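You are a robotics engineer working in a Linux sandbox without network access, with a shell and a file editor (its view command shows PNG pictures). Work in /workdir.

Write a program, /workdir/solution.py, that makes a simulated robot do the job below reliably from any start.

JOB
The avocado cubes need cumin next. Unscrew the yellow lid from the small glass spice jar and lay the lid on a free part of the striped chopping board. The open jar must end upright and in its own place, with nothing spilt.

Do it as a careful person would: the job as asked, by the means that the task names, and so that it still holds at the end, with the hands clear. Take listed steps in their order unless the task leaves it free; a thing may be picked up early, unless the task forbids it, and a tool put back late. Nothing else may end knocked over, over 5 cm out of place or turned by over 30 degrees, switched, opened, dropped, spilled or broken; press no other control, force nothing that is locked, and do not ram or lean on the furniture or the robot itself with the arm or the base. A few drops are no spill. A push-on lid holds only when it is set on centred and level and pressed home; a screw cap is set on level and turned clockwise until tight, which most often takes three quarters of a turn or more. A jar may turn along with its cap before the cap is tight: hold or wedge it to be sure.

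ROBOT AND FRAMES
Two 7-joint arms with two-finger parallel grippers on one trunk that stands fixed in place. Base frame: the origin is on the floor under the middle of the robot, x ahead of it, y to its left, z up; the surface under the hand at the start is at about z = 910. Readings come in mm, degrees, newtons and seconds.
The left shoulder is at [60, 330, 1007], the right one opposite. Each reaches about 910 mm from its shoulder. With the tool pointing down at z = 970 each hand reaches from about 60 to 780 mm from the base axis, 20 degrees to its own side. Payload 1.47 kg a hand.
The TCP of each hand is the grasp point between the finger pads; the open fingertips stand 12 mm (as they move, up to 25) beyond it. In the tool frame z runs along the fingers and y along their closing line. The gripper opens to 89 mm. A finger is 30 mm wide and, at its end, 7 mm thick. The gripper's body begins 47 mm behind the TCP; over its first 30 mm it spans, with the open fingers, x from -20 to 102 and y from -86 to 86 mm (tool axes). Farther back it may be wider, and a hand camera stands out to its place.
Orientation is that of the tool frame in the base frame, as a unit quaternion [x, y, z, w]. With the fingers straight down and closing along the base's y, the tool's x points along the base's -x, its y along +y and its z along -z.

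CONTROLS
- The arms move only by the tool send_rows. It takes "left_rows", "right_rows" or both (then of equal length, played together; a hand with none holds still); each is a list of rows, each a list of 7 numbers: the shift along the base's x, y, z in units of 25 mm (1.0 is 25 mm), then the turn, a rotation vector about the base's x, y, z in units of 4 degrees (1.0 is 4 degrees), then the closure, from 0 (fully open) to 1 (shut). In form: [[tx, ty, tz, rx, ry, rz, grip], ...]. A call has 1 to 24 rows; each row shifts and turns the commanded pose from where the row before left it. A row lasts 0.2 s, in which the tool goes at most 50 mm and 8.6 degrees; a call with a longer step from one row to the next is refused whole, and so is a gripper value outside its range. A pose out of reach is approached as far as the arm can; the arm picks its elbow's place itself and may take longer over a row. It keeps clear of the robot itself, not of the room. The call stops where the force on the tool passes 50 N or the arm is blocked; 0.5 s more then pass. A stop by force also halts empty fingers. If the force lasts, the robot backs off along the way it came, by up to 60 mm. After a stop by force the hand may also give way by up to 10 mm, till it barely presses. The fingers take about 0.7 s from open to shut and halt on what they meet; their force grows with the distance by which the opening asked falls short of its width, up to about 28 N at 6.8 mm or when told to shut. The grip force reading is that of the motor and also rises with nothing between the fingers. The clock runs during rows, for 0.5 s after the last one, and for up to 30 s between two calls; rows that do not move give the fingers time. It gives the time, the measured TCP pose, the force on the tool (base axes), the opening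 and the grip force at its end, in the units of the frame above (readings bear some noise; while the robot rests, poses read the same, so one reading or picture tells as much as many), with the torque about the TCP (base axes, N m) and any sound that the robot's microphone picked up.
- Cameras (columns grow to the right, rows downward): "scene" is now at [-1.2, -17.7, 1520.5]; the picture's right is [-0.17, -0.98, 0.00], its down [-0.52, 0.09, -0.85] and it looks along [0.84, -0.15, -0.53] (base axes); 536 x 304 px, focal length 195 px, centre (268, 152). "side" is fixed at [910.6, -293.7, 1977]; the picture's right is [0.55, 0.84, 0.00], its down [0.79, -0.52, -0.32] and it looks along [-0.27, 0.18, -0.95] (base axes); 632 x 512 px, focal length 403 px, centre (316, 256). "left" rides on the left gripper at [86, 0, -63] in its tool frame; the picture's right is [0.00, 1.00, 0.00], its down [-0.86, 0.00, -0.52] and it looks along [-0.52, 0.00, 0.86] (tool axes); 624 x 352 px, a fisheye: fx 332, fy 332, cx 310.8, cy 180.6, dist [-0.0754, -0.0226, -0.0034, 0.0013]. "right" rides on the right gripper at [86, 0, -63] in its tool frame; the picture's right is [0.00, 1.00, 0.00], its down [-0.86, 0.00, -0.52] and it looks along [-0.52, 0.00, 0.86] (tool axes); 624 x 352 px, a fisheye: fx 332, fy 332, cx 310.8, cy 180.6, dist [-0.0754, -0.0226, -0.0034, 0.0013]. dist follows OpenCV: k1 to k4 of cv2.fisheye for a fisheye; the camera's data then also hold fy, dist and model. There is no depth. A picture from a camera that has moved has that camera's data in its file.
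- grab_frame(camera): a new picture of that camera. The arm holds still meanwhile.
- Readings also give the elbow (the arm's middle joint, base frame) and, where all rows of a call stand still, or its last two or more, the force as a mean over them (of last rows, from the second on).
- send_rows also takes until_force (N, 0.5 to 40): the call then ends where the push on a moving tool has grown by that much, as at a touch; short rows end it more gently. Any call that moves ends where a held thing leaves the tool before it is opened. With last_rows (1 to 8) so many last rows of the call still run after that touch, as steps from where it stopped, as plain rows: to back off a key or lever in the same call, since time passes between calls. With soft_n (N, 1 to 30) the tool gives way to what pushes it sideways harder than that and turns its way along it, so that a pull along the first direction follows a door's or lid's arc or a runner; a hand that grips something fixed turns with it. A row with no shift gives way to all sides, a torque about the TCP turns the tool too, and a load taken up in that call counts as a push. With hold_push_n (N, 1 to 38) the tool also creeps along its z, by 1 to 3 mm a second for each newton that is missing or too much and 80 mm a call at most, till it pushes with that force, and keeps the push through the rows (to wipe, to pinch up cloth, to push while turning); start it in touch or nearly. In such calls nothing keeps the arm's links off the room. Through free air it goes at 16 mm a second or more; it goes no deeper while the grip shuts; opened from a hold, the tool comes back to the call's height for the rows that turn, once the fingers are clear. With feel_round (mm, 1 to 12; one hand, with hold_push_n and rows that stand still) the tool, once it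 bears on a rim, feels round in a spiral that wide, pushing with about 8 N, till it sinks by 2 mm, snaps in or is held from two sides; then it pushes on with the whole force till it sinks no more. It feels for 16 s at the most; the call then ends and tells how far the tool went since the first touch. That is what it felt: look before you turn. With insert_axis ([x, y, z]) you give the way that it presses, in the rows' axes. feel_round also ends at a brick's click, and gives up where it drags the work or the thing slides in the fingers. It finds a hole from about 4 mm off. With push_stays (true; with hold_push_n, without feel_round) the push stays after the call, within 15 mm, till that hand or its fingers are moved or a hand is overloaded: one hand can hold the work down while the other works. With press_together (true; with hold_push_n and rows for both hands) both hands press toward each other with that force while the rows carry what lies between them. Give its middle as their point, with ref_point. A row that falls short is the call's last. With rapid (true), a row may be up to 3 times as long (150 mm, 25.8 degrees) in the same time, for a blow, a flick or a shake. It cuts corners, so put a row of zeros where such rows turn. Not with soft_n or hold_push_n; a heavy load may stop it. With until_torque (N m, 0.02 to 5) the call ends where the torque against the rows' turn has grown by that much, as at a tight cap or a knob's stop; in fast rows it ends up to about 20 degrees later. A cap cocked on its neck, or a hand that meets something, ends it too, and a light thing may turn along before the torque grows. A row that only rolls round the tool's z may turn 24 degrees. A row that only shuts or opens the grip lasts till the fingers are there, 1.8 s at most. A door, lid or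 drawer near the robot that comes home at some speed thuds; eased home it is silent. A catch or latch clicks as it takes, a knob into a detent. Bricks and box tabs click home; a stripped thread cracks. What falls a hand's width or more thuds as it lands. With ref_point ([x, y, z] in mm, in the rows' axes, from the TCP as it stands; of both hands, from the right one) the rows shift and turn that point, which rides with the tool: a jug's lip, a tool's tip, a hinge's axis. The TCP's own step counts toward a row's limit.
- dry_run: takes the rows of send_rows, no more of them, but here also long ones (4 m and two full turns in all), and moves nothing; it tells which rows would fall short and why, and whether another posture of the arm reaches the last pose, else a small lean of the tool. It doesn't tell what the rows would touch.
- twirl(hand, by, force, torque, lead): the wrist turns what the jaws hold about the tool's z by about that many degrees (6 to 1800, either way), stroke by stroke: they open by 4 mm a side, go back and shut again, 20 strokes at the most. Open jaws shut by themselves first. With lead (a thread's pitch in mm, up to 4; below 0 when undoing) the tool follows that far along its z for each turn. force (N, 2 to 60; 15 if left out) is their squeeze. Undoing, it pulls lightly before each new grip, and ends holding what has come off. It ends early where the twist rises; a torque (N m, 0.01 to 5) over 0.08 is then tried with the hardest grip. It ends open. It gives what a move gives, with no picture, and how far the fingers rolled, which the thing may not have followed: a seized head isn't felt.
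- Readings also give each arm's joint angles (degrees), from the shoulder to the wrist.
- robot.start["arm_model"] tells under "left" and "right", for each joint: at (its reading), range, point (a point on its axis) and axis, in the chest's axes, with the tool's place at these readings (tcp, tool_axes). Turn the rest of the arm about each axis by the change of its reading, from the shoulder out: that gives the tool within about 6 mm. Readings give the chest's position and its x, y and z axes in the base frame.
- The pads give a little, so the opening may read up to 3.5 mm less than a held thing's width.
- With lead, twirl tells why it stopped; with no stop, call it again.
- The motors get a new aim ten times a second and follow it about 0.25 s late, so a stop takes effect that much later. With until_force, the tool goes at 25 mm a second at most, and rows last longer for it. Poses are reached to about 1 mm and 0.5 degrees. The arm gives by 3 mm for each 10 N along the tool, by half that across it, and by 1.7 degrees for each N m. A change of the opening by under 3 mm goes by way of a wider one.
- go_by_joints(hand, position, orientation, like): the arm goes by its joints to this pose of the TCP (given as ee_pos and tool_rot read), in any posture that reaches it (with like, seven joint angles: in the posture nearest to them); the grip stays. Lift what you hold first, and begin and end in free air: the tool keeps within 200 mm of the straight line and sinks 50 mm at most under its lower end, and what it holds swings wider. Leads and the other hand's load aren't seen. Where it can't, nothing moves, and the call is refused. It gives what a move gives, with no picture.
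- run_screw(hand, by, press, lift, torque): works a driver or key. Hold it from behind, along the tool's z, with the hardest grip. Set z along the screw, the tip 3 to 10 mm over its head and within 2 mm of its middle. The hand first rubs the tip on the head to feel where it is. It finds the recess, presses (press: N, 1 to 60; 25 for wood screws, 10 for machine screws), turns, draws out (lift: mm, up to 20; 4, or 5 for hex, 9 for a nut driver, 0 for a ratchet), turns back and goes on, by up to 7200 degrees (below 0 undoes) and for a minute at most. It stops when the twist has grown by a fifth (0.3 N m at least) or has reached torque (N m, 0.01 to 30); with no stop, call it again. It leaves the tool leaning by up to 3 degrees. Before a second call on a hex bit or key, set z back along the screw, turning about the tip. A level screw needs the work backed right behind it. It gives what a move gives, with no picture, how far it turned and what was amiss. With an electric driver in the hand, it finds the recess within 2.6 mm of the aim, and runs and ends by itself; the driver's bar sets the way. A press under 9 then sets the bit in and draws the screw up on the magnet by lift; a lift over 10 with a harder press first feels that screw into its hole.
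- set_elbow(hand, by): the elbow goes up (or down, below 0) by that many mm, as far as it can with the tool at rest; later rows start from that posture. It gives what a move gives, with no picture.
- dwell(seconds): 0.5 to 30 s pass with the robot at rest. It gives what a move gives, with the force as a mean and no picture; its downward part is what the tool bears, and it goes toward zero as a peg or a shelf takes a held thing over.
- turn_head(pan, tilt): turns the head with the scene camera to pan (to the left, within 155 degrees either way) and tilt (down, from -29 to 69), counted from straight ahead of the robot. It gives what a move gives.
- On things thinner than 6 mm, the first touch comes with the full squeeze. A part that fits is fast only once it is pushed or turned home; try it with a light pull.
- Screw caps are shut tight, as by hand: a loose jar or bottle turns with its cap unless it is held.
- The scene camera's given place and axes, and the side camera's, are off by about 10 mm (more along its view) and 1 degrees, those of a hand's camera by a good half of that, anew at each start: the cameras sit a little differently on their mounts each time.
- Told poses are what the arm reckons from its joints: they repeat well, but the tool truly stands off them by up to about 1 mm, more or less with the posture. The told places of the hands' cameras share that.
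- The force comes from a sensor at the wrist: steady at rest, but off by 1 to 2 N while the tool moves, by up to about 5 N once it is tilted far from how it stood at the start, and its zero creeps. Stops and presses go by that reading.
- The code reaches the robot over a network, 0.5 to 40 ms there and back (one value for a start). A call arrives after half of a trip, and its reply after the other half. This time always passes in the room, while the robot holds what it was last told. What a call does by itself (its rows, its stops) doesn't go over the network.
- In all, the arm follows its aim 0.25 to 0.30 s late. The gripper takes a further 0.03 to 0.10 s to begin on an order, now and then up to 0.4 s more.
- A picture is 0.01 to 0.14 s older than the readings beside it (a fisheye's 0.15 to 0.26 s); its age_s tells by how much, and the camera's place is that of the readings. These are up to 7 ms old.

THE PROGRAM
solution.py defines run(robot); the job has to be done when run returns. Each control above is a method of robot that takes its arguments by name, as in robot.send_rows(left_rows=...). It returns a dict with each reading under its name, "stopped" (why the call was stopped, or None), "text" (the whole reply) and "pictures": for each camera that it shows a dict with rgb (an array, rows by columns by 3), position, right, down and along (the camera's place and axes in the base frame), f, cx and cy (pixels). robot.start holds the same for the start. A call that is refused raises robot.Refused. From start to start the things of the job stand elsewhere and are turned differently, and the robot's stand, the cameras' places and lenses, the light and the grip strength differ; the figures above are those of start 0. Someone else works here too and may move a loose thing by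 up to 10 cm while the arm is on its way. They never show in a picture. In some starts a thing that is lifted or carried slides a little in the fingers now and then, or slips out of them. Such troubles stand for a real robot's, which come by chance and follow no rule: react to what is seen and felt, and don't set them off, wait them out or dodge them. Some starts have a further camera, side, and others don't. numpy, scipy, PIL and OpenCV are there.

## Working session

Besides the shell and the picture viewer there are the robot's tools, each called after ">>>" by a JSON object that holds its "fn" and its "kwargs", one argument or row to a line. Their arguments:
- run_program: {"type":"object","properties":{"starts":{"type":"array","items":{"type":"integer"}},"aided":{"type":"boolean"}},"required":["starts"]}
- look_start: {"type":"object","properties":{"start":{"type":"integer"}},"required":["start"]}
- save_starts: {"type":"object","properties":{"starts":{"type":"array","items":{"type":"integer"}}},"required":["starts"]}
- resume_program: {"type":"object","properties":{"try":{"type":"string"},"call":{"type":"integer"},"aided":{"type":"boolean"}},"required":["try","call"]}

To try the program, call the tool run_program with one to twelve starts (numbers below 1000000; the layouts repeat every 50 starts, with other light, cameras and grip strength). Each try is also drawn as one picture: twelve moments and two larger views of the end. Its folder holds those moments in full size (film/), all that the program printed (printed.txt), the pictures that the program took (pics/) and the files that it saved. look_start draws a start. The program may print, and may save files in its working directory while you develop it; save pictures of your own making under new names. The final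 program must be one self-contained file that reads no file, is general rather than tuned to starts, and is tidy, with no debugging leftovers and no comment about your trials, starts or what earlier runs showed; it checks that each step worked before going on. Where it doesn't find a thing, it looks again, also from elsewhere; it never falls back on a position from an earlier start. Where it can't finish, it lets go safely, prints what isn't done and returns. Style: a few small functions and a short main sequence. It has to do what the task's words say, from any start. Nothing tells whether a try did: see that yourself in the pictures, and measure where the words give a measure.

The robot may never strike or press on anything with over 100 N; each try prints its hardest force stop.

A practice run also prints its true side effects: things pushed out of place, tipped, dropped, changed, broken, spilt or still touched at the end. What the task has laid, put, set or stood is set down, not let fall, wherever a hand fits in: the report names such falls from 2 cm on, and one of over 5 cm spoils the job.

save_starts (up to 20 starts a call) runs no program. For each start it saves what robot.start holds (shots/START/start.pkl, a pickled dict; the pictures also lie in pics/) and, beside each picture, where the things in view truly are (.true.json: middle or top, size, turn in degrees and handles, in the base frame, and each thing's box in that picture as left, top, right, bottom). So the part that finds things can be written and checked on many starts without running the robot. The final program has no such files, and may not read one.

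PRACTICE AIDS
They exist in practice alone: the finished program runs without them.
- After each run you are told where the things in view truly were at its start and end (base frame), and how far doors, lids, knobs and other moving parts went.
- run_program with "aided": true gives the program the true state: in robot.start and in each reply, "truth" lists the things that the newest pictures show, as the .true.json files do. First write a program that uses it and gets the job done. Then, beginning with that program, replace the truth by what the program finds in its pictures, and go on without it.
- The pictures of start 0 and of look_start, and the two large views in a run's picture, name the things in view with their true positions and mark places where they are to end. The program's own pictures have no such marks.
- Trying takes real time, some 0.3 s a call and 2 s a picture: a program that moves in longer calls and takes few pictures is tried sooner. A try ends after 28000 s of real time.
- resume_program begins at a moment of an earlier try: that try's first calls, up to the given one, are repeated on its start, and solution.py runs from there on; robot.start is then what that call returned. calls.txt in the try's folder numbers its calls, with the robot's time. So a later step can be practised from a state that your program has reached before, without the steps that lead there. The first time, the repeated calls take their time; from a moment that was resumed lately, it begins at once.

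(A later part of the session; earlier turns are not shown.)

View /workdir/dev/ends_036.png

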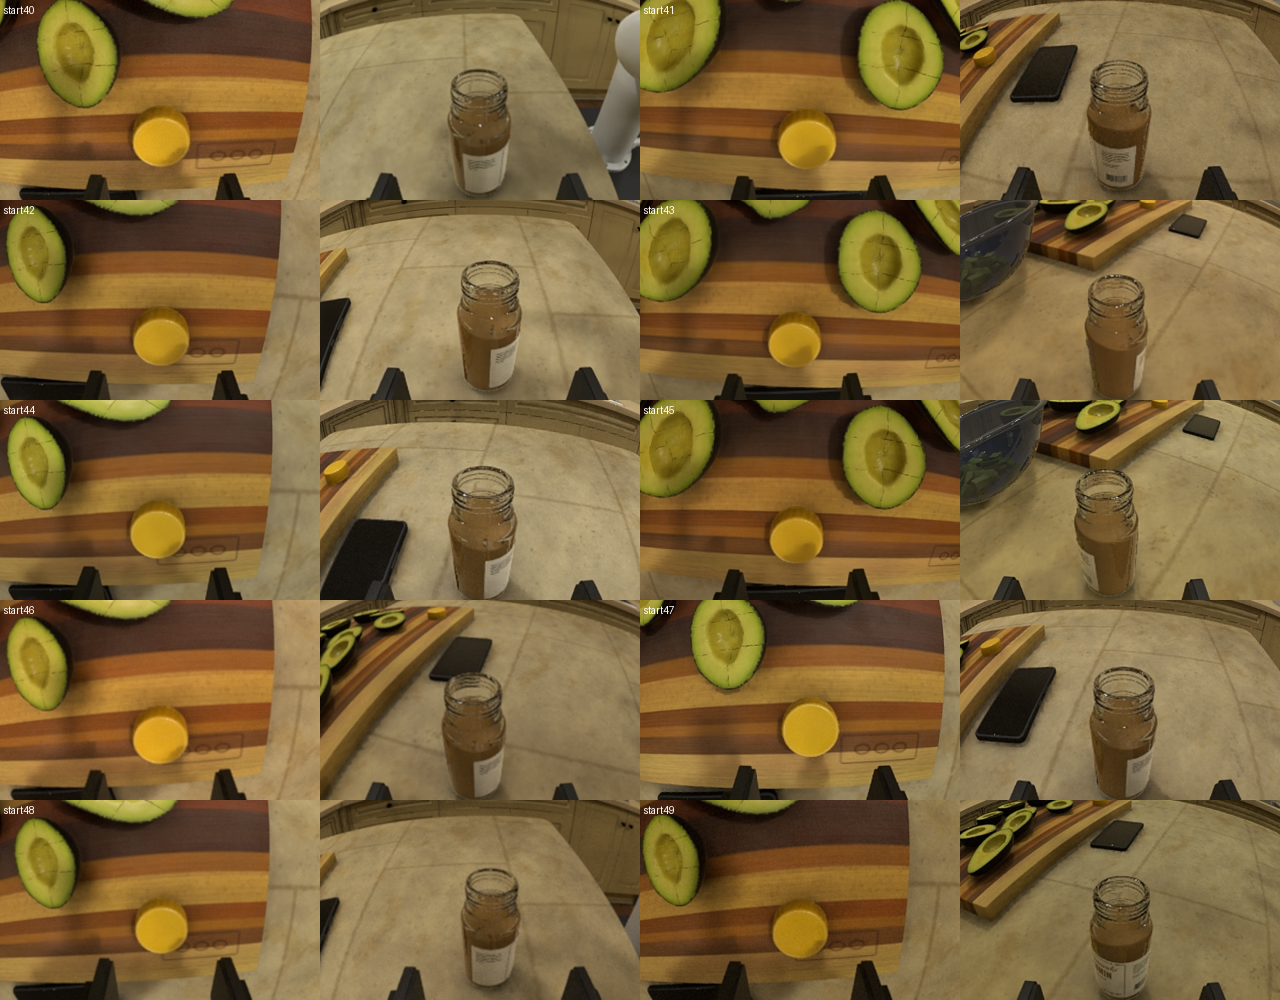

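```bash
cd /workdir && for d in runs/035_start30 runs/036_start40 runs/036_start42; do echo "$d: first grip approach at call $(grep go_by_joints $d/calls.txt | cut -d' ' -f1 | tr '\n' ' ')| pictures at calls $(grep grab_frame $d/calls.txt | cut -d' ' -f1 | tr '\n' ' ')"; done
```

```text
runs/035_start30: first grip approach at call 24 | pictures at calls 3 6 9 10 12 14 15 17 19 20 25 27 29 35 84 89 97 
runs/036_start40: first grip approach at call 19 | pictures at calls 3 6 9 10 12 14 15 20 22 24 30 69 74 82 
runs/036_start42: first grip approach at call 24 | pictures at calls 3 6 9 10 12 14 15 17 19 20 25 27 29 35 90 95 103 
```

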